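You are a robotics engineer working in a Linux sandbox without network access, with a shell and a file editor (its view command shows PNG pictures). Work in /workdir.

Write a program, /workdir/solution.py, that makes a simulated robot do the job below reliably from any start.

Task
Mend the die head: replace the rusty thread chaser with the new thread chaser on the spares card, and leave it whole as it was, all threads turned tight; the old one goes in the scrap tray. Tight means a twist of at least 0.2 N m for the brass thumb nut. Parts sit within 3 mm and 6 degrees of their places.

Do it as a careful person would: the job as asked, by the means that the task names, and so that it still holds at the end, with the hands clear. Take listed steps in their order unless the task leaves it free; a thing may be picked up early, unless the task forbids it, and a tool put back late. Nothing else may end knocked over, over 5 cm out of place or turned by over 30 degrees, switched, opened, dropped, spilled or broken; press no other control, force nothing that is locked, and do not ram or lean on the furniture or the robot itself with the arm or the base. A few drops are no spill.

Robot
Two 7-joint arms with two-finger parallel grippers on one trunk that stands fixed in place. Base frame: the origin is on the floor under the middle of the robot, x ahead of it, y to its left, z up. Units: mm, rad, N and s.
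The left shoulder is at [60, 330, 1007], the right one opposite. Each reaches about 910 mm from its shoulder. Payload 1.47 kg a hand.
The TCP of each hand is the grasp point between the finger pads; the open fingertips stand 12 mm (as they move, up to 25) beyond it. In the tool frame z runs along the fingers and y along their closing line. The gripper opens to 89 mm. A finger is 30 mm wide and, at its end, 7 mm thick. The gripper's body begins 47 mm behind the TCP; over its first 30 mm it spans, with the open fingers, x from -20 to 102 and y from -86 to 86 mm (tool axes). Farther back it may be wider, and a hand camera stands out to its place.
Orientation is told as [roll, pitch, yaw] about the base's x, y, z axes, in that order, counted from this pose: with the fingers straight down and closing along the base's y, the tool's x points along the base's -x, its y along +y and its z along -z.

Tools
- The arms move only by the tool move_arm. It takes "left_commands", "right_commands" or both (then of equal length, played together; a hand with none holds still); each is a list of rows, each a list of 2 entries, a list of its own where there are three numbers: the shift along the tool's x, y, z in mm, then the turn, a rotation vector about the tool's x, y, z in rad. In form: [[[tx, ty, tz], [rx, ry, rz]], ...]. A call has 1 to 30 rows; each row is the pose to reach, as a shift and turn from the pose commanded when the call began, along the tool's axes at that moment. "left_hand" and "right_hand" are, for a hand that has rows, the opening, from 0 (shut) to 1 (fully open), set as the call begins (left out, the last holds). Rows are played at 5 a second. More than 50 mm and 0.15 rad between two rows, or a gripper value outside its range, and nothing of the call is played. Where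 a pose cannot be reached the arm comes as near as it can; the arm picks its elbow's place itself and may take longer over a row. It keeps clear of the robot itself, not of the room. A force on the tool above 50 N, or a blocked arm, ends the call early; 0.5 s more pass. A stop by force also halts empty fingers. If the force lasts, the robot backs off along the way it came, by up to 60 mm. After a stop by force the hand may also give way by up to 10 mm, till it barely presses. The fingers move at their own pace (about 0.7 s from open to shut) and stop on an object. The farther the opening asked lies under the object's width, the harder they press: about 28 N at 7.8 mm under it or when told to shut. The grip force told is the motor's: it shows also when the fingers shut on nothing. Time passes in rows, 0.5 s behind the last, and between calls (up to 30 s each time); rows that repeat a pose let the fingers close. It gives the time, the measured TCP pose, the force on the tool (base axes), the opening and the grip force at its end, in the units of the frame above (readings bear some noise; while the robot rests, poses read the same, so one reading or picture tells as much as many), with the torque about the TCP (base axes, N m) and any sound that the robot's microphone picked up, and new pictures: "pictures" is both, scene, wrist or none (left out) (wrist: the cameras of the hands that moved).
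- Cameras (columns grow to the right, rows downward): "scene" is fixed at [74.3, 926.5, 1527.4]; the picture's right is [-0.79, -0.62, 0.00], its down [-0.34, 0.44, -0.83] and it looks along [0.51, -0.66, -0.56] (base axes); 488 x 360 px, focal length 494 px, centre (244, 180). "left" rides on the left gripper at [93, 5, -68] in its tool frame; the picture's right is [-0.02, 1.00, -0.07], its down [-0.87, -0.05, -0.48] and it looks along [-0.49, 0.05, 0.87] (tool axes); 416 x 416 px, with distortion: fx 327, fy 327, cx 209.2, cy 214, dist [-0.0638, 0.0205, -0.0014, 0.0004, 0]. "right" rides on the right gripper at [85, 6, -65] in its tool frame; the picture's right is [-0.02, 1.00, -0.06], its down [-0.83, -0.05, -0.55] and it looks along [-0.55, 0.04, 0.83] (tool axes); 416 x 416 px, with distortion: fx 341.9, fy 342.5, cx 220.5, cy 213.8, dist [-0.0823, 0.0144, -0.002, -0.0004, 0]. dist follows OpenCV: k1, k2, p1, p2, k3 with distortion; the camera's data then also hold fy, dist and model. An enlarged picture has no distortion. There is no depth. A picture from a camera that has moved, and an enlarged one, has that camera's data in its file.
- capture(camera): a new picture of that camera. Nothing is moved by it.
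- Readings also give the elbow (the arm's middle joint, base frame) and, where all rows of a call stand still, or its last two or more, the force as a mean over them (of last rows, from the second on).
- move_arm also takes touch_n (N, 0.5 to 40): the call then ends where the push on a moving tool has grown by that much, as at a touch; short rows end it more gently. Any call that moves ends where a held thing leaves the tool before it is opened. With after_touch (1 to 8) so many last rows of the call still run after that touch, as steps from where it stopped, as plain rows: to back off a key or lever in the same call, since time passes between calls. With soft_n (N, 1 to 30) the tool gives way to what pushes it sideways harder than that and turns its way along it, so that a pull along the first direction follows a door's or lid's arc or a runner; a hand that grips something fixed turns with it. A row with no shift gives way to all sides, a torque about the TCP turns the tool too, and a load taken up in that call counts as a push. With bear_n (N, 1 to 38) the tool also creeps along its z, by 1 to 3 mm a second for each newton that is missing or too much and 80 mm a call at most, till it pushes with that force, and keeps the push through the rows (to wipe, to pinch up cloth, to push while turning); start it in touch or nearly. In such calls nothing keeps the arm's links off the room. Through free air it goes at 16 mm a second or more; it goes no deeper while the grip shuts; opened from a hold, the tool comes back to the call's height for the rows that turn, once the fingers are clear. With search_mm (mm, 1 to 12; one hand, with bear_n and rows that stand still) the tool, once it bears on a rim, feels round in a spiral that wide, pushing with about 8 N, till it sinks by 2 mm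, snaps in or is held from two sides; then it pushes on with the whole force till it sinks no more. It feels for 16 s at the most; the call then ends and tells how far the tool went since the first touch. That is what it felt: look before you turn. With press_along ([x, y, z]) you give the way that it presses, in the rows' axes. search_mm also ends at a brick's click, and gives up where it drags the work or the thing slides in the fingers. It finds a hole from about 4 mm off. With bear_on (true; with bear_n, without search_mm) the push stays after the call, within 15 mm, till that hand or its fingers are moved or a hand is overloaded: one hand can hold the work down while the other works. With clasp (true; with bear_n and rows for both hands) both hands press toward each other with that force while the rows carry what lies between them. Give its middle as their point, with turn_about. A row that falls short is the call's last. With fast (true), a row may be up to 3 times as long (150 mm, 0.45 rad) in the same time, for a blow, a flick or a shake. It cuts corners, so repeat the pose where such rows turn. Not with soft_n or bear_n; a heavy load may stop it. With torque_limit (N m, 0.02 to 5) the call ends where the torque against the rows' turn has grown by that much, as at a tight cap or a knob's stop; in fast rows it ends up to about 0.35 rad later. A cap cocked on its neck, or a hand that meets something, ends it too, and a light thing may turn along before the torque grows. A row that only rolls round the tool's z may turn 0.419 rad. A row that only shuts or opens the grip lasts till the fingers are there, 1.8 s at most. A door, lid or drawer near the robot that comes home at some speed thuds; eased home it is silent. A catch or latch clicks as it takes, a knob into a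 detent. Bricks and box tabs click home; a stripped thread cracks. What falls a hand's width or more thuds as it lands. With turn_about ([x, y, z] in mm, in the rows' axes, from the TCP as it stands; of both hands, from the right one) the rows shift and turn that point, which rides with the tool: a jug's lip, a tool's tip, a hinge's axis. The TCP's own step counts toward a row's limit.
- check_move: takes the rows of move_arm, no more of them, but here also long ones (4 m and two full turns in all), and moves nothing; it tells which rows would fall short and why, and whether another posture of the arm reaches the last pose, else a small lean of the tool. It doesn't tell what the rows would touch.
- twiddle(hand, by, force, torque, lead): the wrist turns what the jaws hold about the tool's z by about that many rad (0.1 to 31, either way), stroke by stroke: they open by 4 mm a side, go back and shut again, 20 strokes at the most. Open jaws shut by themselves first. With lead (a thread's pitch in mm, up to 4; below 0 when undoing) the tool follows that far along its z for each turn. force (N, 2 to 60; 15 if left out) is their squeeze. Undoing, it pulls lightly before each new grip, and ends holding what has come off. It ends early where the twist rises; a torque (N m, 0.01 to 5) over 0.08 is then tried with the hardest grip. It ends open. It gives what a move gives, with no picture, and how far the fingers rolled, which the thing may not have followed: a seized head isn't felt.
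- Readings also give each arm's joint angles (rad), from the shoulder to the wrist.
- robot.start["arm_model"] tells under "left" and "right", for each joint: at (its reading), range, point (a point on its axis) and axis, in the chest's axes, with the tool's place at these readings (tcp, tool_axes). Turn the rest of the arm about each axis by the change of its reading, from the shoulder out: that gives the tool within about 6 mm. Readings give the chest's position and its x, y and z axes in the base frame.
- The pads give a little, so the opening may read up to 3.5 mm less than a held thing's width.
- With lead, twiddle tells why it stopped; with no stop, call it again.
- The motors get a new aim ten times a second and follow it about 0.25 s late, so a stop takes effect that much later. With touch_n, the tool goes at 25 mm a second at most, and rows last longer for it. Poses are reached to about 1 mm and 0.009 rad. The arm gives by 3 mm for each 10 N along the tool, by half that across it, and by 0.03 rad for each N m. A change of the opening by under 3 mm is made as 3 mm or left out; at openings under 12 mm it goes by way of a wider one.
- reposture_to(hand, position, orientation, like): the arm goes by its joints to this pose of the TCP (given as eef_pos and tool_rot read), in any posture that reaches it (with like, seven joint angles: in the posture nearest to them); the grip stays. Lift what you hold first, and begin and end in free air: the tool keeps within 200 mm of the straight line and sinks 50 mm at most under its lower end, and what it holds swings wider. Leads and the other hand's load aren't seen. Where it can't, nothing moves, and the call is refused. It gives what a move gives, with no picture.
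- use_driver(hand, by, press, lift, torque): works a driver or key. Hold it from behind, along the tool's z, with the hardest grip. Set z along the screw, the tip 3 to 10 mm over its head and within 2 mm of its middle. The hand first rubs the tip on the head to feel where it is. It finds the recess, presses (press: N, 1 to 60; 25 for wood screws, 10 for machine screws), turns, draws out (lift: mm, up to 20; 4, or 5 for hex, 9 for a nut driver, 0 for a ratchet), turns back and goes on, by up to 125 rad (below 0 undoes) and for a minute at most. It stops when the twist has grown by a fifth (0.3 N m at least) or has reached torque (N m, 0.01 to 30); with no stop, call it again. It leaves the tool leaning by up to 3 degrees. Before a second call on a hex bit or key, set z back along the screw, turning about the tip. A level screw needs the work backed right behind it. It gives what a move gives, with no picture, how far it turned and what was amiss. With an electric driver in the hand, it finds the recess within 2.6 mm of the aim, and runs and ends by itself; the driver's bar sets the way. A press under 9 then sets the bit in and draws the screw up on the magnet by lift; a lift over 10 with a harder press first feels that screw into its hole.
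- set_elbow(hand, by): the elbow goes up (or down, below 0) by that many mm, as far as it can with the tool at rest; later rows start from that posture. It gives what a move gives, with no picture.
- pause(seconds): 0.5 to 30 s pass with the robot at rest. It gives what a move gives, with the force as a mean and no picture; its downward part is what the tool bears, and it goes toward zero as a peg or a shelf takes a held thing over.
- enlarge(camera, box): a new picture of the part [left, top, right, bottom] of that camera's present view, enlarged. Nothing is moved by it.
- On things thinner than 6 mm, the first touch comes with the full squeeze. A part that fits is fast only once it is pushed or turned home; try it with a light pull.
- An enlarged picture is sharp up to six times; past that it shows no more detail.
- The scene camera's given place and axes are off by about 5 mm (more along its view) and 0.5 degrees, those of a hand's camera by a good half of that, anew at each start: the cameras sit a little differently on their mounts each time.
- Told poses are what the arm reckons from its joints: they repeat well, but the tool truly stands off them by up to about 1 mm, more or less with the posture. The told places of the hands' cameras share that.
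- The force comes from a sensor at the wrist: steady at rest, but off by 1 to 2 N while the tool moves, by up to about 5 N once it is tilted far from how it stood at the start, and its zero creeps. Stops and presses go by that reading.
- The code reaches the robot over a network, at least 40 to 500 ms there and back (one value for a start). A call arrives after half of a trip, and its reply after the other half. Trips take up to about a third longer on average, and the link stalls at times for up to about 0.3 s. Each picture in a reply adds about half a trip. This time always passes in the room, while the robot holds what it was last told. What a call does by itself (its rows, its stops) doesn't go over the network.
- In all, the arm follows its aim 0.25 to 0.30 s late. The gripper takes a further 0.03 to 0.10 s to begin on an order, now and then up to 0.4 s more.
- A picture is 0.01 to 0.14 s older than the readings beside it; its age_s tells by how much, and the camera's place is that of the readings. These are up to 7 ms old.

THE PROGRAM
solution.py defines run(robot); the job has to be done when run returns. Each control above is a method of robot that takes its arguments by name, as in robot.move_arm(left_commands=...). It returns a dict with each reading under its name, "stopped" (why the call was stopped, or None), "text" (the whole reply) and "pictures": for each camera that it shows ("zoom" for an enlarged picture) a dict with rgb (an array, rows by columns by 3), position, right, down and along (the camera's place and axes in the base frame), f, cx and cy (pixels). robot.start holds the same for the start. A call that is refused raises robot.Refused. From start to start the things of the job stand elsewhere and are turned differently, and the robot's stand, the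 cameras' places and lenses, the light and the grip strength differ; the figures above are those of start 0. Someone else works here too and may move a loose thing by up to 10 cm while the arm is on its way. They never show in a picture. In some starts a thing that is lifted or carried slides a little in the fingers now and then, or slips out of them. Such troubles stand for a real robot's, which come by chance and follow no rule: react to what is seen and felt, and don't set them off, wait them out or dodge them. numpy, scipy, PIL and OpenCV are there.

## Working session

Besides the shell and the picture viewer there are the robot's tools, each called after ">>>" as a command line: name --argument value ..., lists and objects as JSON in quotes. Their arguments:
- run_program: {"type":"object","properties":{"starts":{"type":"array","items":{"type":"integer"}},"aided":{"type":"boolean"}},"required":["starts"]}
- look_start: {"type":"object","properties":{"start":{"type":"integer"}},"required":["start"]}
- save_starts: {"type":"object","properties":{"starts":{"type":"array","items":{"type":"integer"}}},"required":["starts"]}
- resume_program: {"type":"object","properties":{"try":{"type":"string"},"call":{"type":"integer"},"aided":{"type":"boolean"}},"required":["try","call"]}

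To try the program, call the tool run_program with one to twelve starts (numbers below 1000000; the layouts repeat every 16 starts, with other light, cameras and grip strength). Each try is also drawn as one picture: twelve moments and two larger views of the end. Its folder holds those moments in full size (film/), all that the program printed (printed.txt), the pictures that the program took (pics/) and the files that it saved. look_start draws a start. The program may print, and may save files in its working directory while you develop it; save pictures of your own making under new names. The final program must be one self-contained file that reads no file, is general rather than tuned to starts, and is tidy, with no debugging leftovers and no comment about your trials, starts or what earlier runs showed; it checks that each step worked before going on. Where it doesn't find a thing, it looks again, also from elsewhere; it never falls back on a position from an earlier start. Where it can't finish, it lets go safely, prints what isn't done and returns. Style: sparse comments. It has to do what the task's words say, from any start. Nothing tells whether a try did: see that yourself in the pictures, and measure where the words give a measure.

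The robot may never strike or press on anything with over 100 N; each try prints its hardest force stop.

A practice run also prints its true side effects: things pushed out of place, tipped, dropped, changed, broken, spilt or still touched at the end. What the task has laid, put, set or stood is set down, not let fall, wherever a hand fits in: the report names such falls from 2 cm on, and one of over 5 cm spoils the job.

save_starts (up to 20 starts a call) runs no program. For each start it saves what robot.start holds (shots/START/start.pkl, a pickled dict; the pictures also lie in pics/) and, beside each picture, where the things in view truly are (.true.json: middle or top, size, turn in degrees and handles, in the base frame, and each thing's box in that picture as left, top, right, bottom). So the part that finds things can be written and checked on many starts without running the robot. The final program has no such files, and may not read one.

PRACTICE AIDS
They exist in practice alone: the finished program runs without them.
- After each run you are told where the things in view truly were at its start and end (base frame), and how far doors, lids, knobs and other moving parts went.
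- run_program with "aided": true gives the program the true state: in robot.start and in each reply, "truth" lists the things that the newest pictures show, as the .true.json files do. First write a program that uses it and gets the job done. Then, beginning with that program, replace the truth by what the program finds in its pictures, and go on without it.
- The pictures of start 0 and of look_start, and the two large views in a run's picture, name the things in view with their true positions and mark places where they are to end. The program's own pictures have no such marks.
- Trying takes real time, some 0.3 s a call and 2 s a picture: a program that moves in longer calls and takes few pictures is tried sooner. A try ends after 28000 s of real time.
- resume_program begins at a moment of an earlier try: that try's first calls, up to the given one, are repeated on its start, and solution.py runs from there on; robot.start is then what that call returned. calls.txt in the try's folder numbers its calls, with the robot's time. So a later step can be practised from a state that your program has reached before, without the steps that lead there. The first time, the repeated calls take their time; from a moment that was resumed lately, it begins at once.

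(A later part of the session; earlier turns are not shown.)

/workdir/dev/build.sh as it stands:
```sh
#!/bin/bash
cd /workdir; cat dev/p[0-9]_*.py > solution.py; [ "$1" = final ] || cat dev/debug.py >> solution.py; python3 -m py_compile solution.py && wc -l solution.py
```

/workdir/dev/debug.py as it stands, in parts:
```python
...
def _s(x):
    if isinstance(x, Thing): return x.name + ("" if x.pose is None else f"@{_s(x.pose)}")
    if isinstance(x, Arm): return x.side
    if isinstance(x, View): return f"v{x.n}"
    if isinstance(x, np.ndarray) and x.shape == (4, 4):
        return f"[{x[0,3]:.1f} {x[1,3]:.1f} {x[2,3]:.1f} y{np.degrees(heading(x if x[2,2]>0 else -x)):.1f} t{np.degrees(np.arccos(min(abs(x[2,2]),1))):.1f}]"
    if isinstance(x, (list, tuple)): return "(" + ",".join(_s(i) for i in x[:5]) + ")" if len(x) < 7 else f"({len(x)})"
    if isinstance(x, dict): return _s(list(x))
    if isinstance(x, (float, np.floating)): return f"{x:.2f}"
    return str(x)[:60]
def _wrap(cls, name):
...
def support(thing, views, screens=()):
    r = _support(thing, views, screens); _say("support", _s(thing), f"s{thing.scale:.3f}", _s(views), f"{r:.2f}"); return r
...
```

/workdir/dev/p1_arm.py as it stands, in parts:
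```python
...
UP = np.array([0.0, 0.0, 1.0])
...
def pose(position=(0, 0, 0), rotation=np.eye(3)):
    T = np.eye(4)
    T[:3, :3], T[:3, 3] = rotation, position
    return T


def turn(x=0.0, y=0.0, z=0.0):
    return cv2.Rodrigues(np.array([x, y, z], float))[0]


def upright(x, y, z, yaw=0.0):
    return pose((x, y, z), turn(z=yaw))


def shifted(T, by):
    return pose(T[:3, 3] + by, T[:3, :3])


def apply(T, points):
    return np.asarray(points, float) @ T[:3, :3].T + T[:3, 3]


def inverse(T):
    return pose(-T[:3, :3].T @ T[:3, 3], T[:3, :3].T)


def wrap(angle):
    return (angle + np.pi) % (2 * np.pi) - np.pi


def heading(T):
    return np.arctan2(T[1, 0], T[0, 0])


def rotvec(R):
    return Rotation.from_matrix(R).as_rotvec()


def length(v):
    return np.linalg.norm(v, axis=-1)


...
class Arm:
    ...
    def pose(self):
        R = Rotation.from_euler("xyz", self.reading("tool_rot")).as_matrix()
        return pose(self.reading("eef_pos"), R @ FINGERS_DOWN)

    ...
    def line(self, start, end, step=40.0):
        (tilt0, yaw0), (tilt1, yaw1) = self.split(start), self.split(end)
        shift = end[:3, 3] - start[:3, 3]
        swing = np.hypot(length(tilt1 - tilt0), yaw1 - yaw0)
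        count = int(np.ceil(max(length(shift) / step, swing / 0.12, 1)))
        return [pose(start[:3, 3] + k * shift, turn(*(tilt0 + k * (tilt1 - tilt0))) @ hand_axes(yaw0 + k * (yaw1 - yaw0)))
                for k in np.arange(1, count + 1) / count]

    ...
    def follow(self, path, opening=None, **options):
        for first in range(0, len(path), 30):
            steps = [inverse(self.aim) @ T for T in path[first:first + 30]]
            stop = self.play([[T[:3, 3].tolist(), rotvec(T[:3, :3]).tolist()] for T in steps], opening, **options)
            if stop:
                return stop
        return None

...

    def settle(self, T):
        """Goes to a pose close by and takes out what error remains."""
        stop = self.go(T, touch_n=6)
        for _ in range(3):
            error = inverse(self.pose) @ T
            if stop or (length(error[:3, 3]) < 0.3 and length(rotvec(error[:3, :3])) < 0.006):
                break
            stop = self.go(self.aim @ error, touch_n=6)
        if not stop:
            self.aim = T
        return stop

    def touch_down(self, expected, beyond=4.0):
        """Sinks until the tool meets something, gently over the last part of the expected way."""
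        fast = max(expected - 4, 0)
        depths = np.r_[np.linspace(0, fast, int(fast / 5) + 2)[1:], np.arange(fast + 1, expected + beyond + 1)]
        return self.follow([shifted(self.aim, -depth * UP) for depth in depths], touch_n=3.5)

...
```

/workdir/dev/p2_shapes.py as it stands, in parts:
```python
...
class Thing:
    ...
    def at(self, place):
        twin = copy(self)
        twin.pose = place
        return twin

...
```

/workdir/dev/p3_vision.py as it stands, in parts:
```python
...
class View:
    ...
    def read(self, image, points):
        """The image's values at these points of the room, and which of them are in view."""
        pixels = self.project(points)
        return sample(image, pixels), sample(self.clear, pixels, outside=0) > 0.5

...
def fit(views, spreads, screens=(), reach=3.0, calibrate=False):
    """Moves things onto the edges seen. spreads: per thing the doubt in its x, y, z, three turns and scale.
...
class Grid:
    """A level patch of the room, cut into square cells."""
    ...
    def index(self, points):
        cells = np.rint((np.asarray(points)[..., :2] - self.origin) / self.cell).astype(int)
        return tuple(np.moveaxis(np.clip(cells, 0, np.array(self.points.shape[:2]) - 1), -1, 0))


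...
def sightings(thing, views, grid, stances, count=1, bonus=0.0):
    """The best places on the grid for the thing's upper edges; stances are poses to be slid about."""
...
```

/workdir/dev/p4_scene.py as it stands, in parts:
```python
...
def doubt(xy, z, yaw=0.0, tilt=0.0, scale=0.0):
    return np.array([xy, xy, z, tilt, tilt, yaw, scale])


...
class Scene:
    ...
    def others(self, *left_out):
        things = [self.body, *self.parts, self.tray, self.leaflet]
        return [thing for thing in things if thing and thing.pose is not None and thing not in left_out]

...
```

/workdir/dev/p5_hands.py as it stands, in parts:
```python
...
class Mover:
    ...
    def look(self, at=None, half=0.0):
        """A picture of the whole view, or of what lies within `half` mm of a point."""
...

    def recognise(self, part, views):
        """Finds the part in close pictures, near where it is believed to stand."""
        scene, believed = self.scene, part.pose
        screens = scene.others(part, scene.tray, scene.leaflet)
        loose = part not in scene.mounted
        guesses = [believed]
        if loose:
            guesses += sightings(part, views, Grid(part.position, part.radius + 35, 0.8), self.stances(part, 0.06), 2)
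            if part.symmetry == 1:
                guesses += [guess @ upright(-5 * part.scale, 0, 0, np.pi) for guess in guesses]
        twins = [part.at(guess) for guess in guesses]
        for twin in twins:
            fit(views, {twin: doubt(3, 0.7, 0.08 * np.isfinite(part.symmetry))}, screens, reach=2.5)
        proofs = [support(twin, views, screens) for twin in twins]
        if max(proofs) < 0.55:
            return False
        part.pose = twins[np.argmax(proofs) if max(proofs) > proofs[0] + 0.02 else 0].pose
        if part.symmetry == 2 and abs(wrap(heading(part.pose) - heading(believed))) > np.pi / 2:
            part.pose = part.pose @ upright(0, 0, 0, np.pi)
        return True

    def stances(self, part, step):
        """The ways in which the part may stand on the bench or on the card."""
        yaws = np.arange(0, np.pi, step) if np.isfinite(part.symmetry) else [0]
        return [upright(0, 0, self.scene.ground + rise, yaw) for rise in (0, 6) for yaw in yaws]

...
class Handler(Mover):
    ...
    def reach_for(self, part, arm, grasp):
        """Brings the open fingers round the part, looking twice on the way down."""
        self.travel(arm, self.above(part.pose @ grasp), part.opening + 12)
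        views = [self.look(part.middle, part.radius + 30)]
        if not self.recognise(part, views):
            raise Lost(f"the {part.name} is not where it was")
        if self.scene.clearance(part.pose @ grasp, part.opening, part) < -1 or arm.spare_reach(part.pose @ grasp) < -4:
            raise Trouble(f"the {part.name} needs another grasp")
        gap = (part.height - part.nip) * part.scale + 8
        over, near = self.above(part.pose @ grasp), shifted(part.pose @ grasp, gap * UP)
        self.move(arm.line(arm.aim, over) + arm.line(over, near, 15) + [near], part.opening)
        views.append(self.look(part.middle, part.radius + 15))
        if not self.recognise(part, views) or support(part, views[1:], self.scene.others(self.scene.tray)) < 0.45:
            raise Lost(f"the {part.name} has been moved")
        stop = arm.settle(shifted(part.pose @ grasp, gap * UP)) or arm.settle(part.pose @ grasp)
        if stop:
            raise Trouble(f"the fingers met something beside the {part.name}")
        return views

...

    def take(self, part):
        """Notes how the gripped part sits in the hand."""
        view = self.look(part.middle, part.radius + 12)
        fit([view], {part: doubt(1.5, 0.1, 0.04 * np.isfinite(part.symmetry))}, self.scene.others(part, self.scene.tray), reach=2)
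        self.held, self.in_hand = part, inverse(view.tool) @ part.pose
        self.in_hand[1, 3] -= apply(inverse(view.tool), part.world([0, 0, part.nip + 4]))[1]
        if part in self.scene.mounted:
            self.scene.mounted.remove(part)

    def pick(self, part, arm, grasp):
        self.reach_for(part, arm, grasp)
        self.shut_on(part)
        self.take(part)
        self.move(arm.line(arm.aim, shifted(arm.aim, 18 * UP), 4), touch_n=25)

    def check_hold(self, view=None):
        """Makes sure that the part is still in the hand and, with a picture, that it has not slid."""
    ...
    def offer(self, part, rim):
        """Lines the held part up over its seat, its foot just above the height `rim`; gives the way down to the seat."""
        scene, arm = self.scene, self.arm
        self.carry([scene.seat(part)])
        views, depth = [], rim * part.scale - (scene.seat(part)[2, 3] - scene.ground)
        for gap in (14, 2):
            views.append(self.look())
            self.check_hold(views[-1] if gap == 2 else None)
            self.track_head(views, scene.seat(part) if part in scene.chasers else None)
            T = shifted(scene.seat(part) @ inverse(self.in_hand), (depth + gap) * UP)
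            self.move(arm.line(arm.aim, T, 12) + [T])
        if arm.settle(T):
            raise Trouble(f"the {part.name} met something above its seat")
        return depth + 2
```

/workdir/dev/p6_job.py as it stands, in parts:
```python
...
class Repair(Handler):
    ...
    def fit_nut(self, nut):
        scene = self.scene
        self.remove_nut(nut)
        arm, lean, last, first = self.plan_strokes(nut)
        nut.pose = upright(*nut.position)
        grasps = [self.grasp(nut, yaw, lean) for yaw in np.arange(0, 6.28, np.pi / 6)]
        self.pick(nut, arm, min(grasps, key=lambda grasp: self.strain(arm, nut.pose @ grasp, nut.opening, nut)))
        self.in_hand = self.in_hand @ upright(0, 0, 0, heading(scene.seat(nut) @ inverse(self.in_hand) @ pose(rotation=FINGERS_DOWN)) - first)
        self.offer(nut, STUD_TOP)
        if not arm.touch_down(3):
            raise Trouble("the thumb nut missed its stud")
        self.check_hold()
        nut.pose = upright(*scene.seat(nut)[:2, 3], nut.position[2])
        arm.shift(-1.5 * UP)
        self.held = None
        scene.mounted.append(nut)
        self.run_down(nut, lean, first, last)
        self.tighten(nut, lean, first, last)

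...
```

```bash
cd /workdir && cat > dev/ed.py <<'E'
def sub(f,a,b,n=1):
    p='/workdir/dev/'+f; s=open(p).read(); assert s.count(a)>=1,(f,a); assert n!=1 or s.count(a)==1,(f,a,s.count(a)); open(p,'w').write(s.replace(a,b))
def between(f,a,b,new):
    p='/workdir/dev/'+f; s=open(p).read(); i=s.index(a); j=s.index(b,i+1) if b else len(s); open(p,'w').write(s[:i]+new+s[j:])
E
cd dev && python3 - <<'E'
from ed import *
between('p5_hands.py',"    def recognise(","    def stances(",'''    def recognise(self, part, views):
        """Finds the part in close pictures, near where it is believed to stand."""
        scene, believed = self.scene, part.pose
        screens = scene.others(part, scene.tray, scene.leaflet)
        guesses = [believed]
        if part not in scene.mounted:
            stances = self.stances(part, 0.06)
            guesses = [upright(*believed[:2, 3], min((P[2, 3] for P in stances), key=lambda z: abs(z - believed[2, 3])), heading(believed))]
            guesses += sightings(part, views, Grid(part.position, part.radius + 35, 0.8), stances, 2)
        if part.symmetry == 1:
            guesses = [guess @ upright(x * part.scale, 0, 0, yaw) for guess in guesses for x, yaw in ((0, 0), (0, np.pi), (-5, np.pi), (-5, 0))]
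        twins = [part.at(guess) for guess in guesses]
        for twin in twins:
            fit(views, {twin: doubt(3, 0.4, 0.08 * np.isfinite(part.symmetry))}, screens, reach=2.5)
        proofs = [support(twin, views, screens) for twin in twins]
        if max(proofs) < 0.55:
            return False
        part.pose = twins[np.argmax(proofs) if max(proofs) > proofs[0] + 0.02 else 0].pose
        if part.symmetry == 2 and abs(wrap(heading(part.pose) - heading(believed))) > np.pi / 2:
            part.pose = part.pose @ upright(0, 0, 0, np.pi)
        return True

''')
between('p5_hands.py',"    def take(","    def pick(",'''    def take(self, part):
        """Notes how the gripped part sits in the hand; the jaws have centred it, and squared it if it has flats."""
        view = self.look(part.middle, part.radius + 12)
        fit([view], {part: doubt(1.5, 0.1, 0.04 * np.isfinite(part.symmetry))}, self.scene.others(part, self.scene.tray), reach=2)
        in_hand = inverse(view.tool) @ part.pose
        if part.symmetry == 1:
            in_hand = in_hand @ upright(0, 0, 0, -np.arctan(in_hand[1, 0] / in_hand[1, 1]))
        in_hand[1, 3] -= apply(in_hand, [0, 0, part.nip + 4])[1]
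        self.held, self.in_hand = part, in_hand
        if part in self.scene.mounted:
            self.scene.mounted.remove(part)

''')
sub('p5_hands.py',"""        for gap in (14, 2):
            views.append(self.look())
            self.check_hold(views[-1] if gap == 2 else None)
""","""        for gap in (14, 4):
            views.append(self.look())
            if gap == 4:
                self.check_hold()
                self.check_hold(self.look(part.middle, part.radius + 12))
""")
sub('p5_hands.py',"return depth + 2","return depth + gap")
sub('p6_job.py',"arm.touch_down(3)","arm.touch_down(4)")
sub('p5_hands.py',"stop = arm.settle(shifted(part.pose @ grasp, gap * UP)) or arm.settle(part.pose @ grasp)","stop = arm.settle(shifted(part.pose @ grasp, gap * UP), 1.0) or arm.settle(part.pose @ grasp, 0.8)")
between('p1_arm.py',"    def settle(","    def touch_down",'''    def settle(self, T, tolerance=0.4):
        """Goes to a pose close by and takes out what error remains."""
        stop = self.follow(self.line(self.aim, T) + [T] * 3, touch_n=6)
        for _ in range(3):
            error = inverse(self.pose) @ T
            if stop or (length(error[:3, 3]) < tolerance and length(rotvec(error[:3, :3])) < 0.02 * tolerance):
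                break
            stop = self.follow([self.aim @ pose(0.6 * error[:3, 3], turn(*0.6 * rotvec(error[:3, :3])))] * 3, touch_n=6)
        if not stop:
            self.aim = T
        return stop

''')
sub('debug.py','''    return str(x)[:60]''','''    return "" if callable(x) else str(x)[:60]''')
E
./build.sh
```

```text
1415 solution.py
```

>>> run_program --starts '[1,2,3,4,5,6,7,8]'

```text
start 1: the program ran to its end; ended at 811 s after 482 calls; force stops 0; side effects: none; picture: runs/019_start1/film.png
truly, at the start (base frame, mm): die head body middle [671.0, 36.0, 774.0], turned -124.0 degrees; thread chaser middle [646.0, 31.0, 780.0], turned -169.0 degrees; thread chaser middle [654.0, -231.0, 754.0], turned 71.0 degrees; thread chaser middle [666.0, 61.0, 780.0], turned 101.0 degrees; die head cover middle [671.0, 36.0, 799.0], turned -124.0 degrees; brass thumb nut middle [693.0, 68.0, 808.0], turned -17.0 degrees; brass thumb nut middle [649.0, 4.0, 808.0], turned -33.0 degrees; scrap tray top [663.0, 190.0, 748.0], turned -106.0 degrees; spares card middle [609.0, -146.0, 747.0], turned -99.0 degrees; scrap tray middle [663.0, 190.0, 756.0], turned -106.0 degrees
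truly, at the end (base frame, mm): die head body middle [671.0, 36.0, 774.0], turned -124.0 degrees; thread chaser middle [646.0, 31.0, 779.0], turned -170.0 degrees; thread chaser middle [666.0, 61.0, 779.0], turned 101.0 degrees; die head cover middle [671.0, 36.0, 799.0], turned -125.0 degrees; brass thumb nut middle [693.0, 68.0, 807.0], turned -95.0 degrees; brass thumb nut middle [649.0, 4.0, 808.0], turned -49.0 degrees; rusty thread chaser middle [666.0, 193.0, 758.0], turned -150.0 degrees; scrap tray top [663.0, 190.0, 748.0], turned -106.0 degrees; spares card middle [609.0, -146.0, 747.0], turned -99.0 degrees; scrap tray middle [663.0, 190.0, 756.0], turned -106.0 degrees
trying again: the thumb nut is not where it was
done

start 2: the program ran to its end; ended at 1121 s after 621 calls; force stops 0; side effects: none; picture: runs/019_start2/film.png
truly, at the start (base frame, mm): die head body middle [632.0, 94.0, 774.0], turned -80.0 degrees; thread chaser middle [617.0, 73.0, 780.0], turned -125.0 degrees; thread chaser middle [678.0, -129.0, 754.0], turned 64.0 degrees; thread chaser middle [610.0, 110.0, 780.0], turned 145.0 degrees; die head cover middle [632.0, 94.0, 800.0], turned -80.0 degrees; brass thumb nut middle [625.0, 134.0, 810.0], turned -101.0 degrees; brass thumb nut middle [639.0, 55.0, 812.0], turned -37.0 degrees; scrap tray top [603.0, 246.0, 747.0], turned -165.0 degrees; spares card middle [646.0, -58.0, 746.0], turned -86.0 degrees; scrap tray middle [603.0, 246.0, 755.0], turned -165.0 degrees
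truly, at the end (base frame, mm): die head body middle [632.0, 94.0, 774.0], turned -80.0 degrees; thread chaser middle [610.0, 110.0, 780.0], turned 145.0 degrees; die head cover middle [578.0, 373.0, 752.0], turned -98.0 degrees; brass thumb nut middle [583.0, -5.0, 755.0], turned -74.0 degrees; brass thumb nut middle [573.0, -57.0, 755.0], turned -2.0 degrees; rusty thread chaser middle [602.0, 246.0, 758.0], turned 30.0 degrees; scrap tray top [603.0, 246.0, 747.0], turned -165.0 degrees; scrap tray middle [603.0, 246.0, 755.0], turned -165.0 degrees; spares card middle [646.0, -58.0, 746.0], turned -86.0 degrees
trying again: the rusty thread chaser did not reach the tray's floor
trying again: the rusty thread chaser needs another grasp
trying again: the right arm fell short
trying again: the new thread chaser is not where it was
trying again: the new thread chaser was not found
trying again: the new thread chaser was not found
trying again: the fingers missed the new thread chaser
not done: the fingers missed the new thread chaser

start 3: the program ran to its end; ended at 757 s after 421 calls; force stops 0; side effects: none; picture: runs/019_start3/film.png
truly, at the start (base frame, mm): die head body middle [666.0, 125.0, 778.0], turned -9.0 degrees; thread chaser middle [588.0, -48.0, 759.0], turned 99.0 degrees; die head cover middle [666.0, 125.0, 802.0], turned -9.0 degrees; brass thumb nut middle [629.0, 131.0, 811.0], turned -49.0 degrees; brass thumb nut middle [703.0, 119.0, 810.0], turned 73.0 degrees; rusty thread chaser middle [646.0, 111.0, 783.0], turned -144.0 degrees; scrap tray top [625.0, 357.0, 753.0], turned -76.0 degrees; spares card middle [696.0, -75.0, 752.0], turned -49.0 degrees; scrap tray middle [625.0, 357.0, 761.0],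 turned -76.0 degrees
truly, at the end (base frame, mm): die head body middle [666.0, 125.0, 778.0], turned -9.0 degrees; die head cover middle [666.0, 125.0, 802.0], turned -9.0 degrees; brass thumb nut middle [630.0, 131.0, 810.0], turned -17.0 degrees; brass thumb nut middle [703.0, 119.0, 810.0], turned 130.0 degrees; rusty thread chaser middle [627.0, 359.0, 763.0], turned -150.0 degrees; scrap tray top [625.0, 357.0, 753.0], turned -76.0 degrees; scrap tray middle [625.0, 357.0, 761.0], turned -76.0 degrees
done

start 4: the program ran to its end; ended at 886 s after 472 calls; force stops 0; side effects: none; picture: runs/019_start4/film.png
truly, at the start (base frame, mm): die head body middle [624.0, -6.0, 773.0], turned -85.0 degrees; thread chaser middle [700.0, -160.0, 753.0], turned -109.0 degrees; die head cover middle [624.0, -6.0, 798.0], turned -85.0 degrees; brass thumb nut middle [620.0, 33.0, 807.0], turned -85.0 degrees; brass thumb nut middle [627.0, -45.0, 807.0], turned -85.0 degrees; scrap tray top [677.0, 210.0, 747.0], turned 136.0 degrees; scrap tray middle [677.0, 210.0, 755.0], turned 136.0 degrees; spares card middle [624.0, -125.0, 746.0], turned -101.0 degrees; leaflet middle [892.0, 86.0, 867.0], turned -100.0 degrees
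truly, at the end (base frame, mm): die head body middle [623.0, -6.0, 773.0], turned -85.0 degrees; thread chaser middle [640.0, 14.0, 779.0], turned 50.0 degrees; die head cover middle [623.0, -6.0, 798.0], turned -85.0 degrees; brass thumb nut middle [620.0, 33.0, 807.0], turned -128.0 degrees; brass thumb nut middle [627.0, -45.0, 807.0], turned -52.0 degrees; rusty thread chaser middle [682.0, 211.0, 757.0], turned -150.0 degrees; scrap tray top [677.0, 210.0, 747.0], turned 136.0 degrees; scrap tray middle [677.0, 210.0, 755.0], turned 136.0 degrees; spares card middle [624.0, -125.0, 746.0], turned -101.0 degrees
trying again: the left arm was stopped on its way: stopped in row 5 (left hand): the held thing left the tool; the commanded pose is now the measured one
done

start 5: the program ran to its end; ended at 1138 s after 592 calls; force stops 0; side effects: none; picture: runs/019_start5/film.png
truly, at the start (base frame, mm): die head body middle [686.0, -42.0, 774.0], turned -96.0 degrees; thread chaser middle [667.0, -58.0, 780.0], turned -141.0 degrees; thread chaser middle [574.0, -56.0, 756.0], turned 53.0 degrees; die head cover middle [686.0, -42.0, 798.0], turned -96.0 degrees; brass thumb nut middle [690.0, -5.0, 809.0], turned 108.0 degrees; brass thumb nut middle [682.0, -79.0, 808.0], turned -114.0 degrees; scrap tray top [629.0, 161.0, 750.0], turned -124.0 degrees; scrap tray middle [629.0, 161.0, 758.0], turned -124.0 degrees; spares card middle [627.0, -214.0, 749.0], turned -98.0 degrees
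truly, at the end (base frame, mm): die head body middle [685.0, -42.0, 774.0], turned -96.0 degrees; thread chaser middle [705.0, -26.0, 780.0], turned 39.0 degrees; die head cover middle [685.0, -42.0, 798.0], turned -96.0 degrees; brass thumb nut middle [689.0, -5.0, 807.0], turned -66.0 degrees; brass thumb nut middle [682.0, -79.0, 807.0], turned 6.0 degrees; rusty thread chaser middle [630.0, 159.0, 760.0], turned 60.0 degrees; scrap tray top [629.0, 161.0, 750.0], turned -124.0 degrees; spares card middle [627.0, -214.0, 749.0], turned -98.0 degrees; scrap tray middle [629.0, 161.0, 758.0], turned -124.0 degrees
done

start 6: the program ran to its end; ended at 1081 s after 604 calls; force stops 0; side effects: head nut on the floor; picture: runs/019_start6/film.png
truly, at the start (base frame, mm): die head body middle [646.0, -127.0, 769.0], turned -68.0 degrees; thread chaser middle [562.0, -1.0, 749.0], turned -99.0 degrees; die head cover middle [645.0, -127.0, 794.0], turned -69.0 degrees; brass thumb nut middle [631.0, -91.0, 804.0], turned -83.0 degrees; brass thumb nut middle [660.0, -164.0, 804.0], turned -127.0 degrees; scrap tray top [686.0, 94.0, 742.0], turned -117.0 degrees; spares card middle [661.0, -309.0, 742.0], turned -53.0 degrees; scrap tray middle [686.0, 94.0, 750.0], turned -117.0 degrees; leaflet middle [878.0, -174.0, 882.0], turned -92.0 degrees
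truly, at the end (base frame, mm): die head body middle [646.0, -127.0, 769.0], turned -68.0 degrees; thread chaser middle [635.0, -152.0, 775.0], turned -113.0 degrees; thread chaser middle [657.0, -104.0, 775.0], turned 67.0 degrees; die head cover middle [645.0, -128.0, 794.0], turned -68.0 degrees; brass thumb nut middle [548.0, -157.0, 750.0], turned 12.0 degrees; rusty thread chaser middle [687.0, 94.0, 753.0], turned 60.0 degrees; scrap tray top [686.0, 94.0, 742.0], turned -117.0 degrees; spares card middle [661.0, -309.0, 742.0], turned -53.0 degrees; scrap tray middle [686.0, 94.0, 750.0], turned -117.0 degrees
trying again: the right arm was stopped on its way: stopped in row 9 (right hand): the held thing left the tool; the commanded pose is now the measured one
trying again: the thumb nut is not where it was
trying again: the thumb nut is not where it was
trying again: the thumb nut was not found
trying again: the thumb nut was not found
trying again: the thumb nut is not where it was
not done: the thumb nut is not where it was

start 7: the program ran to its end; ended at 1462 s after 859 calls; force stops 0; side effects: none; picture: runs/019_start7/film.png
truly, at the start (base frame, mm): die head body middle [651.0, -39.0, 767.0], turned -78.0 degrees; thread chaser middle [637.0, -61.0, 773.0], turned -123.0 degrees; thread chaser middle [693.0, -236.0, 748.0], turned -124.0 degrees; die head cover middle [651.0, -39.0, 793.0], turned -78.0 degrees; brass thumb nut middle [643.0, -1.0, 804.0], turned 178.0 degrees; brass thumb nut middle [660.0, -77.0, 802.0], turned 35.0 degrees; rusty thread chaser middle [665.0, -17.0, 773.0], turned 57.0 degrees; scrap tray top [613.0, 252.0, 741.0], turned -109.0 degrees; spares card middle [673.0, -163.0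, 740.0], turned -75.0 degrees; leaflet middle [892.0, -37.0, 872.0], turned -86.0 degrees; scrap tray middle [613.0, 252.0, 749.0], turned -109.0 degrees
truly, at the end (base frame, mm): die head body middle [651.0, -39.0, 767.0], turned -77.0 degrees; die head cover middle [651.0, -39.0, 793.0], turned -77.0 degrees; brass thumb nut middle [590.0, -131.0, 749.0], turned -140.0 degrees; brass thumb nut middle [642.0, -1.0, 801.0], turned -111.0 degrees; rusty thread chaser middle [614.0, 252.0, 752.0], turned 30.0 degrees; scrap tray top [613.0, 252.0, 741.0], turned -109.0 degrees; scrap tray middle [613.0, 252.0, 749.0], turned -109.0 degrees; spares card middle [673.0, -163.0, 740.0], turned -75.0 degrees
trying again: the new thread chaser needs another grasp
trying again: the new thread chaser has been moved
trying again: the new thread chaser slid in the fingers
trying again: the cover slid in the fingers
trying again: the left arm was stopped on its way: stopped in row 8 (left hand): the held thing left the tool; the commanded pose is now the measured one
trying again: the left arm was stopped on its way: stopped in row 5 (left hand): the held thing left the tool; the commanded pose is now the measured one
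trying again: the thumb nut is not where it was
trying again: the thumb nut was not found
trying again: the thumb nut is not where it was
trying again: the thumb nut is not where it was
trying again: the thumb nut is not where it was
not done: the thumb nut was not found

start 8: the program ran to its end; ended at 344 s after 189 calls; force stops 0; side effects: head nut is still touched; picture: runs/019_start8/film.png
truly, at the start (base frame, mm): die head body middle [648.0, 70.0, 761.0], turned -105.0 degrees; thread chaser middle [626.0, 57.0, 766.0], turned -150.0 degrees; thread chaser middle [674.0, 184.0, 741.0], turned 121.0 degrees; die head cover middle [648.0, 70.0, 786.0], turned -105.0 degrees; brass thumb nut middle [659.0, 107.0, 794.0], turned -105.0 degrees; brass thumb nut middle [638.0, 32.0, 794.0], turned -105.0 degrees; scrap tray top [603.0, 322.0, 734.0], turned -74.0 degrees; spares card middle [643.0, -91.0, 733.0], turned -95.0 degrees
truly, at the end (base frame, mm): die head body middle [648.0, 70.0, 761.0], turned -105.0 degrees; thread chaser middle [674.0, 184.0, 741.0], turned 121.0 degrees; die head cover middle [648.0, 70.0, 786.0], turned -105.0 degrees; brass thumb nut middle [610.0, -16.0, 742.0], turned -70.0 degrees; brass thumb nut middle [410.0, 339.0, 971.0], turned -91.0 degrees; rusty thread chaser middle [636.0, 92.0, 766.0], turned 120.0 degrees; scrap tray top [603.0, 322.0, 734.0], turned -74.0 degrees; scrap tray middle [603.0, 322.0, 743.0], turned -74.0 degrees; spares card middle [643.0, -91.0, 733.0], turned -95.0 degrees
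trying again: the left arm fell short
trying again: the left arm fell short
trying again: the left arm fell short
trying again: the left arm fell short
trying again: the left arm fell short
not done: the left arm fell short
```

```bash
cd /workdir && ls && ls dev runs && wc -l dev/p*.py && cat dev/p1_arm.py dev/p2_shapes.py
```

```text
__pycache__
dev
pics
runs
shots
solution.py
start0
dev:
base.py
build.sh
data.py
debug.py
ed.py
lib.py
look.py
mont.py
mounts.pkl
p1_arm.py
p2_shapes.py
p3_vision.py
p4_scene.py
p5_hands.py
p6_job.py
pk.py
show.py
t_ch.py
t_col.py
t_find.py
t_fing.py
t_fing2.py
t_fing3.py
t_flip.py
t_geo.py
t_map.py
t_open.py

runs:
002_start0
003_start0
004_start0
005_start0
006_start0
007_start0
008_start0
010_start0
011_start0
012_start0
013_start0
014_start0
015_start0
016_start0
016_start1
016_start10
016_start11
016_start2
016_start3
016_start4
016_start5
016_start6
016_start7
016_start8
016_start9
017_start12
017_start13
017_start14
017_start15
018_start0
019_start1
019_start2
019_start3
019_start4
019_start5
019_start6
019_start7
019_start8
  198 dev/p1_arm.py
  171 dev/p2_shapes.py
  219 dev/p3_vision.py
  144 dev/p4_scene.py
  358 dev/p5_hands.py
  267 dev/p6_job.py
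    8 dev/pk.py
 1365 total
"""Mends the die head: nuts and cover off, rusty chaser out, new chaser in, cover and nuts on."""
from copy import copy
from functools import cached_property
from itertools import islice, product

import cv2
import numpy as np
from scipy import ndimage
from scipy.spatial.transform import Rotation

UP = np.array([0.0, 0.0, 1.0])
FINGERS_DOWN = np.diag([-1.0, 1.0, -1.0])
STILL = [[[0, 0, 0], [0, 0, 0]]]
FULL_OPENING = 88.9
USUAL_BENCH_HEIGHT = 740.0  # only aims the first look
TRAVEL_HEIGHT = 132.0
LEANS = (0, 0.12, -0.12, 0.25, -0.25, 0.4, -0.4, -0.6)
TIGHT = 0.2
MOUNT_DOUBT = np.array([2.5, 2.5, 3.5, 0.005, 0.005, 0.005])


class Trouble(Exception):
    """A step did not work."""


class Lost(Trouble):
    """A thing is not where it was believed to be."""


# ---------------------------------------------------------------- geometry

def pose(position=(0, 0, 0), rotation=np.eye(3)):
    T = np.eye(4)
    T[:3, :3], T[:3, 3] = rotation, position
    return T


def turn(x=0.0, y=0.0, z=0.0):
    return cv2.Rodrigues(np.array([x, y, z], float))[0]


def upright(x, y, z, yaw=0.0):
    return pose((x, y, z), turn(z=yaw))


def shifted(T, by):
    return pose(T[:3, 3] + by, T[:3, :3])


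def apply(T, points):
    return np.asarray(points, float) @ T[:3, :3].T + T[:3, 3]


def inverse(T):
    return pose(-T[:3, :3].T @ T[:3, 3], T[:3, :3].T)


def wrap(angle):
    return (angle + np.pi) % (2 * np.pi) - np.pi


def heading(T):
    return np.arctan2(T[1, 0], T[0, 0])


def rotvec(R):
    return Rotation.from_matrix(R).as_rotvec()


def length(v):
    return np.linalg.norm(v, axis=-1)


def hand_axes(yaw, lean=0.0):
    """Fingers down, leaning about the closing line toward the camera's side."""
    return turn(z=yaw) @ turn(y=-lean) @ FINGERS_DOWN


def camera_pose(picture):
    return pose(picture["position"], np.transpose([picture[axis] for axis in ("right", "down", "along")]))


def tip_reach(opening):
    """How far the fingertips stand beyond the TCP."""
    return np.sqrt(55.0 ** 2 - (opening / 2 - 9.0) ** 2) - 30.0


# ---------------------------------------------------------------- arms

class Arm:
    ELBOW_UP = np.array([0.75, -0.15, -0.25, 2.1, 0.0, 1.25, -2.4])

    def __init__(self, robot, side):
        self.robot, self.side = robot, side
        self.sign = 1 if side == "left" else -1
        self.shoulder = np.array([60.0, 330.0 * self.sign, 1007.0])
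        self.rest = pose((410, 340 * self.sign, 1000), hand_axes(0.3 * self.sign))
        self.reply = robot.start
        self.aim = self.pose
        self.lens = robot.start["pictures"][side]
        self.bracket = inverse(self.pose) @ camera_pose(self.lens)
        self.mount = np.zeros(6)

    def reading(self, name):
        return np.array(self.reply[f"{self.side}_{name}"], float)

    @property
    def pose(self):
        R = Rotation.from_euler("xyz", self.reading("tool_rot")).as_matrix()
        return pose(self.reading("eef_pos"), R @ FINGERS_DOWN)

    @property
    def opening(self):
        return float(self.reading("width"))

    def split(self, T):
        """The tool's tilt and its yaw, counted so that the wrist never has to pass its stop."""
        axis = np.cross(-UP, T[:3, 2])
        tilt = axis / max(length(axis), 1e-9) * np.arctan2(length(axis), -T[2, 2])
        yaw = heading(turn(*tilt).T @ T[:3, :3] @ FINGERS_DOWN)
        return tilt, self.sign * ((self.sign * yaw + 1.25) % (2 * np.pi) - 1.25)

    def spare_reach(self, T, rolled=True):
        """Millimetres of arm left at this pose; below zero it is out of reach."""
        hub = T[:3, 3] - 247 * T[:3, 2]
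        home = T[:3, :3].T @ (self.shoulder - hub)
        roll = (self.sign * np.arctan2(home[1], home[0]) + 0.2) % (2 * np.pi) - 0.2
        if roll > 4.6 and rolled:
            return -100.0
        link = self.sign * max(roll, 0.15)
        wrist = hub + T[:3, :3] @ [76 * np.cos(link), 76 * np.sin(link), 0]
        return 641 - length(wrist - self.shoulder)

    def line(self, start, end, step=40.0):
        (tilt0, yaw0), (tilt1, yaw1) = self.split(start), self.split(end)
        shift = end[:3, 3] - start[:3, 3]
        swing = np.hypot(length(tilt1 - tilt0), yaw1 - yaw0)
        count = int(np.ceil(max(length(shift) / step, swing / 0.12, 1)))
        return [pose(start[:3, 3] + k * shift, turn(*(tilt0 + k * (tilt1 - tilt0))) @ hand_axes(yaw0 + k * (yaw1 - yaw0)))
                for k in np.arange(1, count + 1) / count]

    def play(self, rows, opening=None, **options):
        """One call of move_arm; gives the reason if it ended early."""
        options[self.side + "_commands"] = rows
        if opening is not None:
            options[self.side + "_hand"] = float(np.clip(opening / FULL_OPENING, 0, 1))
        self.reply = self.robot.move_arm(**options)
        self.aim = self.aim @ pose(rows[-1][0], turn(*rows[-1][1]))
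        off = inverse(self.aim) @ self.pose
        if self.reply["stopped"] or "bear_n" in options or length(off[:3, 3]) > 6 or length(rotvec(off[:3, :3])) > 0.04:
            self.aim = self.pose
        return self.reply["stopped"]

    def follow(self, path, opening=None, **options):
        for first in range(0, len(path), 30):
            steps = [inverse(self.aim) @ T for T in path[first:first + 30]]
            stop = self.play([[T[:3, 3].tolist(), rotvec(T[:3, :3]).tolist()] for T in steps], opening, **options)
            if stop:
                return stop
        return None

    def go(self, T, step=40.0, opening=None, **options):
        return self.follow(self.line(self.aim, T, step) + [T], opening, **options)

    def shift(self, by, step=40.0, **options):
        return self.go(shifted(self.aim, by), step, **options)

    def grip(self, opening):
        self.play(STILL, opening)

    def settle(self, T, tolerance=0.4):
        """Goes to a pose close by and takes out what error remains."""
        stop = self.follow(self.line(self.aim, T) + [T] * 3, touch_n=6)
        for _ in range(3):
            error = inverse(self.pose) @ T
            if stop or (length(error[:3, 3]) < tolerance and length(rotvec(error[:3, :3])) < 0.02 * tolerance):
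                break
            stop = self.follow([self.aim @ pose(0.6 * error[:3, 3], turn(*0.6 * rotvec(error[:3, :3])))] * 3, touch_n=6)
        if not stop:
            self.aim = T
        return stop

    def touch_down(self, expected, beyond=4.0):
        """Sinks until the tool meets something, gently over the last part of the expected way."""
        fast = max(expected - 4, 0)
        depths = np.r_[np.linspace(0, fast, int(fast / 5) + 2)[1:], np.arange(fast + 1, expected + beyond + 1)]
        return self.follow([shifted(self.aim, -depth * UP) for depth in depths], touch_n=3.5)

    def raise_elbow(self):
        """Goes to the rest pose, in the posture that reaches farthest over the bench."""
        if abs(self.reading("joint angles") - self.ELBOW_UP).max() > 0.55:
            try:
                self.reply = self.robot.reposture_to(hand=self.side, position=self.rest[:3, 3].tolist(),
                                                     orientation=[0, 0, 0.3 * self.sign], like=self.ELBOW_UP.tolist())
            except self.robot.Refused:
                pass
            self.aim = self.pose
        self.go(self.rest)


# ---------------------------------------------------------------- shapes

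def circle(radius, x=0.0, y=0.0):
    angles = np.linspace(0, 2 * np.pi, int(np.clip(3 * radius, 16, 72)), endpoint=False)
    return np.c_[x + radius * np.cos(angles), y + radius * np.sin(angles)]


def rectangle(x0, x1, y0, y1):
    return np.array([[x0, y0], [x1, y0], [x1, y1], [x0, y1]], float)


def level(outline, z):
    return np.c_[outline, np.full(len(outline), float(z))]


def pieces(lines, step=1.5):
    """Cuts straight lines into short pieces, as an array of their two ends."""
    cut = [np.zeros((0, 2, 3))]
    for a, b in lines:
        points = np.linspace(a, b, max(int(length(np.subtract(b, a)) / step), 1) + 1)
        cut.append(np.stack([points[:-1], points[1:]], 1))
    return np.concatenate(cut)


def loop(outline, z):
    corners = level(outline, z)
    return pieces(zip(corners, np.roll(corners, -1, 0)))


class Prism:
    """A convex solid: a counter-clockwise outline between two heights."""

    def __init__(self, outline, low, high):
        self.outline, self.low, self.high = outline, low, high
        sides = np.roll(outline, -1, 0) - outline
        normals = level(sides[:, ::-1] * [1, -1] / length(sides)[:, None], 0)
        self.normals = np.r_[normals, [UP, -UP]]
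        self.offsets = np.r_[(normals[:, :2] * outline).sum(1), high, -low]
        self.corners = np.r_[level(outline, low), level(outline, high)]

    def beyond(self, points):
        return points @ self.normals.T - self.offsets

    def gap(self, points):
        return self.beyond(points).max(-1)

    def hides(self, points, eye, slack=-0.15):
        start, end = self.beyond(points) - slack, self.beyond(eye) - slack
        crossing = start / np.where(start == end, 1e-9, start - end)
        enter = np.where(start >= end, crossing, 0).max(-1)
        leave = np.where(start < end, crossing, 1).min(-1)
        return enter < leave

    @cached_property
    def rims(self):
        return np.r_[loop(self.outline, self.low), loop(self.outline, self.high)]

    def edges(self, eye):
        facing = self.beyond(eye)[:-2] > 0
        sharp = (facing != np.roll(facing, 1)) | (len(self.outline) == 4)
        return np.r_[self.rims, pieces(([*p, self.low], [*p, self.high]) for p in self.outline[sharp])]


class Thing:
    """Solids and further edges at a pose; sizes are nominal and multiplied by scale."""

    def __init__(self, name, solids, marks=(), place=None):
        self.name, self.solids, self.marks, self.pose, self.scale = name, solids, list(marks), place, 1.0

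    def at(self, place):
        twin = copy(self)
        twin.pose = place
        return twin

    @property
    def position(self):
        return self.pose[:3, 3]

    def world(self, points):
        return apply(self.pose, np.asarray(points, float) * self.scale)

    def local(self, points):
        return apply(inverse(self.pose), points) / self.scale

    def gap(self, points):
        points = self.local(points)
        return np.min([solid.gap(points) for solid in self.solids], 0) * self.scale

    def hides(self, points, eye, slack=-0.15):
        points, eye = self.local(points), self.local(eye)
        return np.any([solid.hides(points, eye, slack) for solid in self.solids], 0)

    def edges(self, eye):
        eye = self.local(eye)
        return self.world(np.concatenate([solid.edges(eye) for solid in self.solids] + self.marks))


class Fingers(Thing):
    # Outline of one finger as its camera sees it; y counts from the pad, z from the tip.
    OUTLINE = np.array([[[15.65, 6.93, -4], [15.65, 6.93, -12]], [[15.1, 2.5, -1.97], [15.1, 6.5, -1.97]],
                        [[6.15, 10, -10.1], [6.15, 13, -10.1]], [[7.6, 13.92, -16], [7.6, 13.92, -30]],
                        [[-10, 0.1, -1.3], [10, 0.1, -1.3]], [[-14.95, 0.1, -5], [-14.95, 0.1, -25]]])

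    def __init__(self, tool, opening):
        pad, tip = opening / 2, tip_reach(opening)
        blocks = [(15, 0, 7, tip - 43, tip), (8, 7, 13.5, tip - 50, tip - 9), (11, 2, 22, tip - 60, tip - 38),
                  (11, 10, 60 - pad / 2, tip - 80, tip - 48)]
        solids = [Prism(rectangle(-x, x, *sorted([side * (pad + y0), side * (pad + y1)])), z0, z1)
                  for x, y0, y1, z0, z1 in blocks for side in (-1, 1)]
        outline = pieces(self.OUTLINE + [0, pad, tip], 1.0)
        super().__init__("fingers", solids, [outline, outline * [1, -1, 1]], tool)

    def edges(self, eye):
        return self.world(np.concatenate(self.marks))


# Nominal sizes of the die head's parts in mm; their common scale is measured.
STUD_OFFSET, STUD_TOP, BODY_TOP = 39.1, 61.1, 37.75
POCKET_OFFSET, POCKET_FLOOR = 28.4, 25.7
CHASER_WIDTH, CHASER_HEIGHT = 11.6, 21.5
COVER_RADIUS, COVER_THICKNESS, BOSS_RADIUS, BOSS_TOP = 48.8, 5.8, 19.55, 17.7
NUT_RADIUS, NUT_HEIGHT, PITCH = 13.5, 23.6, 1.25
COVER_SEAT = POCKET_FLOOR + CHASER_HEIGHT
NUT_SEAT = COVER_SEAT + COVER_THICKNESS


def make_body():
    solids = [Prism(rectangle(-54.8, 54.8, -54.8, 54.8), 0, 12.9), Prism(circle(48.8), 12.9, 37)]
    marks = [loop(circle(4.5, x, y), 12.9) for x in (-45.1, 45.1) for y in (-45.1, 45.1)]
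    marks += [loop(circle(48), BODY_TOP), loop(circle(10.65), BODY_TOP)]
    for x in (-STUD_OFFSET, STUD_OFFSET):
        solids.append(Prism(circle(3.8, x), BODY_TOP, STUD_TOP - 1))
        marks.append(loop(circle(3, x), STUD_TOP))
    return Thing("die head", solids, marks)


class Part(Thing):
    """A thing to be handled: it is gripped where it is `width` wide, with the fingertips `nip` above its foot."""

    def __init__(self, name, colour, solids, marks=(), *, width, nip, play, symmetry):
        super().__init__(name, solids, marks)
        self.colour, self.width, self.nip, self.play, self.symmetry = colour, width, nip, play, symmetry
        self.radius = max(length(solid.outline).max() for solid in solids)
        self.height = max(solid.high for solid in solids)

    @property
    def middle(self):
        return self.world([0, 0, self.height / 2])

    @property
    def opening(self):
        return self.width * self.scale + self.play


def make_cover():
    solids = [Prism(circle(COVER_RADIUS), 0, COVER_THICKNESS), Prism(circle(BOSS_RADIUS), COVER_THICKNESS, BOSS_TOP)]
    marks = [loop(circle(12.1), BOSS_TOP)] + [loop(circle(4.8, x), COVER_THICKNESS) for x in (-STUD_OFFSET, STUD_OFFSET)]
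    return Part("cover", "blue", solids, marks, width=2 * BOSS_RADIUS, nip=7.8, play=11, symmetry=2)


def make_nut():
    solids = [Prism(circle(7.8), 0, 13.7), Prism(circle(NUT_RADIUS), 13.7, NUT_HEIGHT)]
    return Part("thumb nut", "brass", solids, width=2 * NUT_RADIUS, nip=14.8, play=9, symmetry=np.inf)


def make_chaser(name, colour):
    """The toothed nose points along -x."""
    solids = [Prism(rectangle(-14.4, 14.4, -5.52, 5.52), 0, 21.4), Prism(rectangle(-19.35, -14.4, -5.4, 5.4), 12.7, 21.4)]
    return Part(name, colour, solids, width=CHASER_WIDTH, nip=13.3, play=5, symmetry=1)
```

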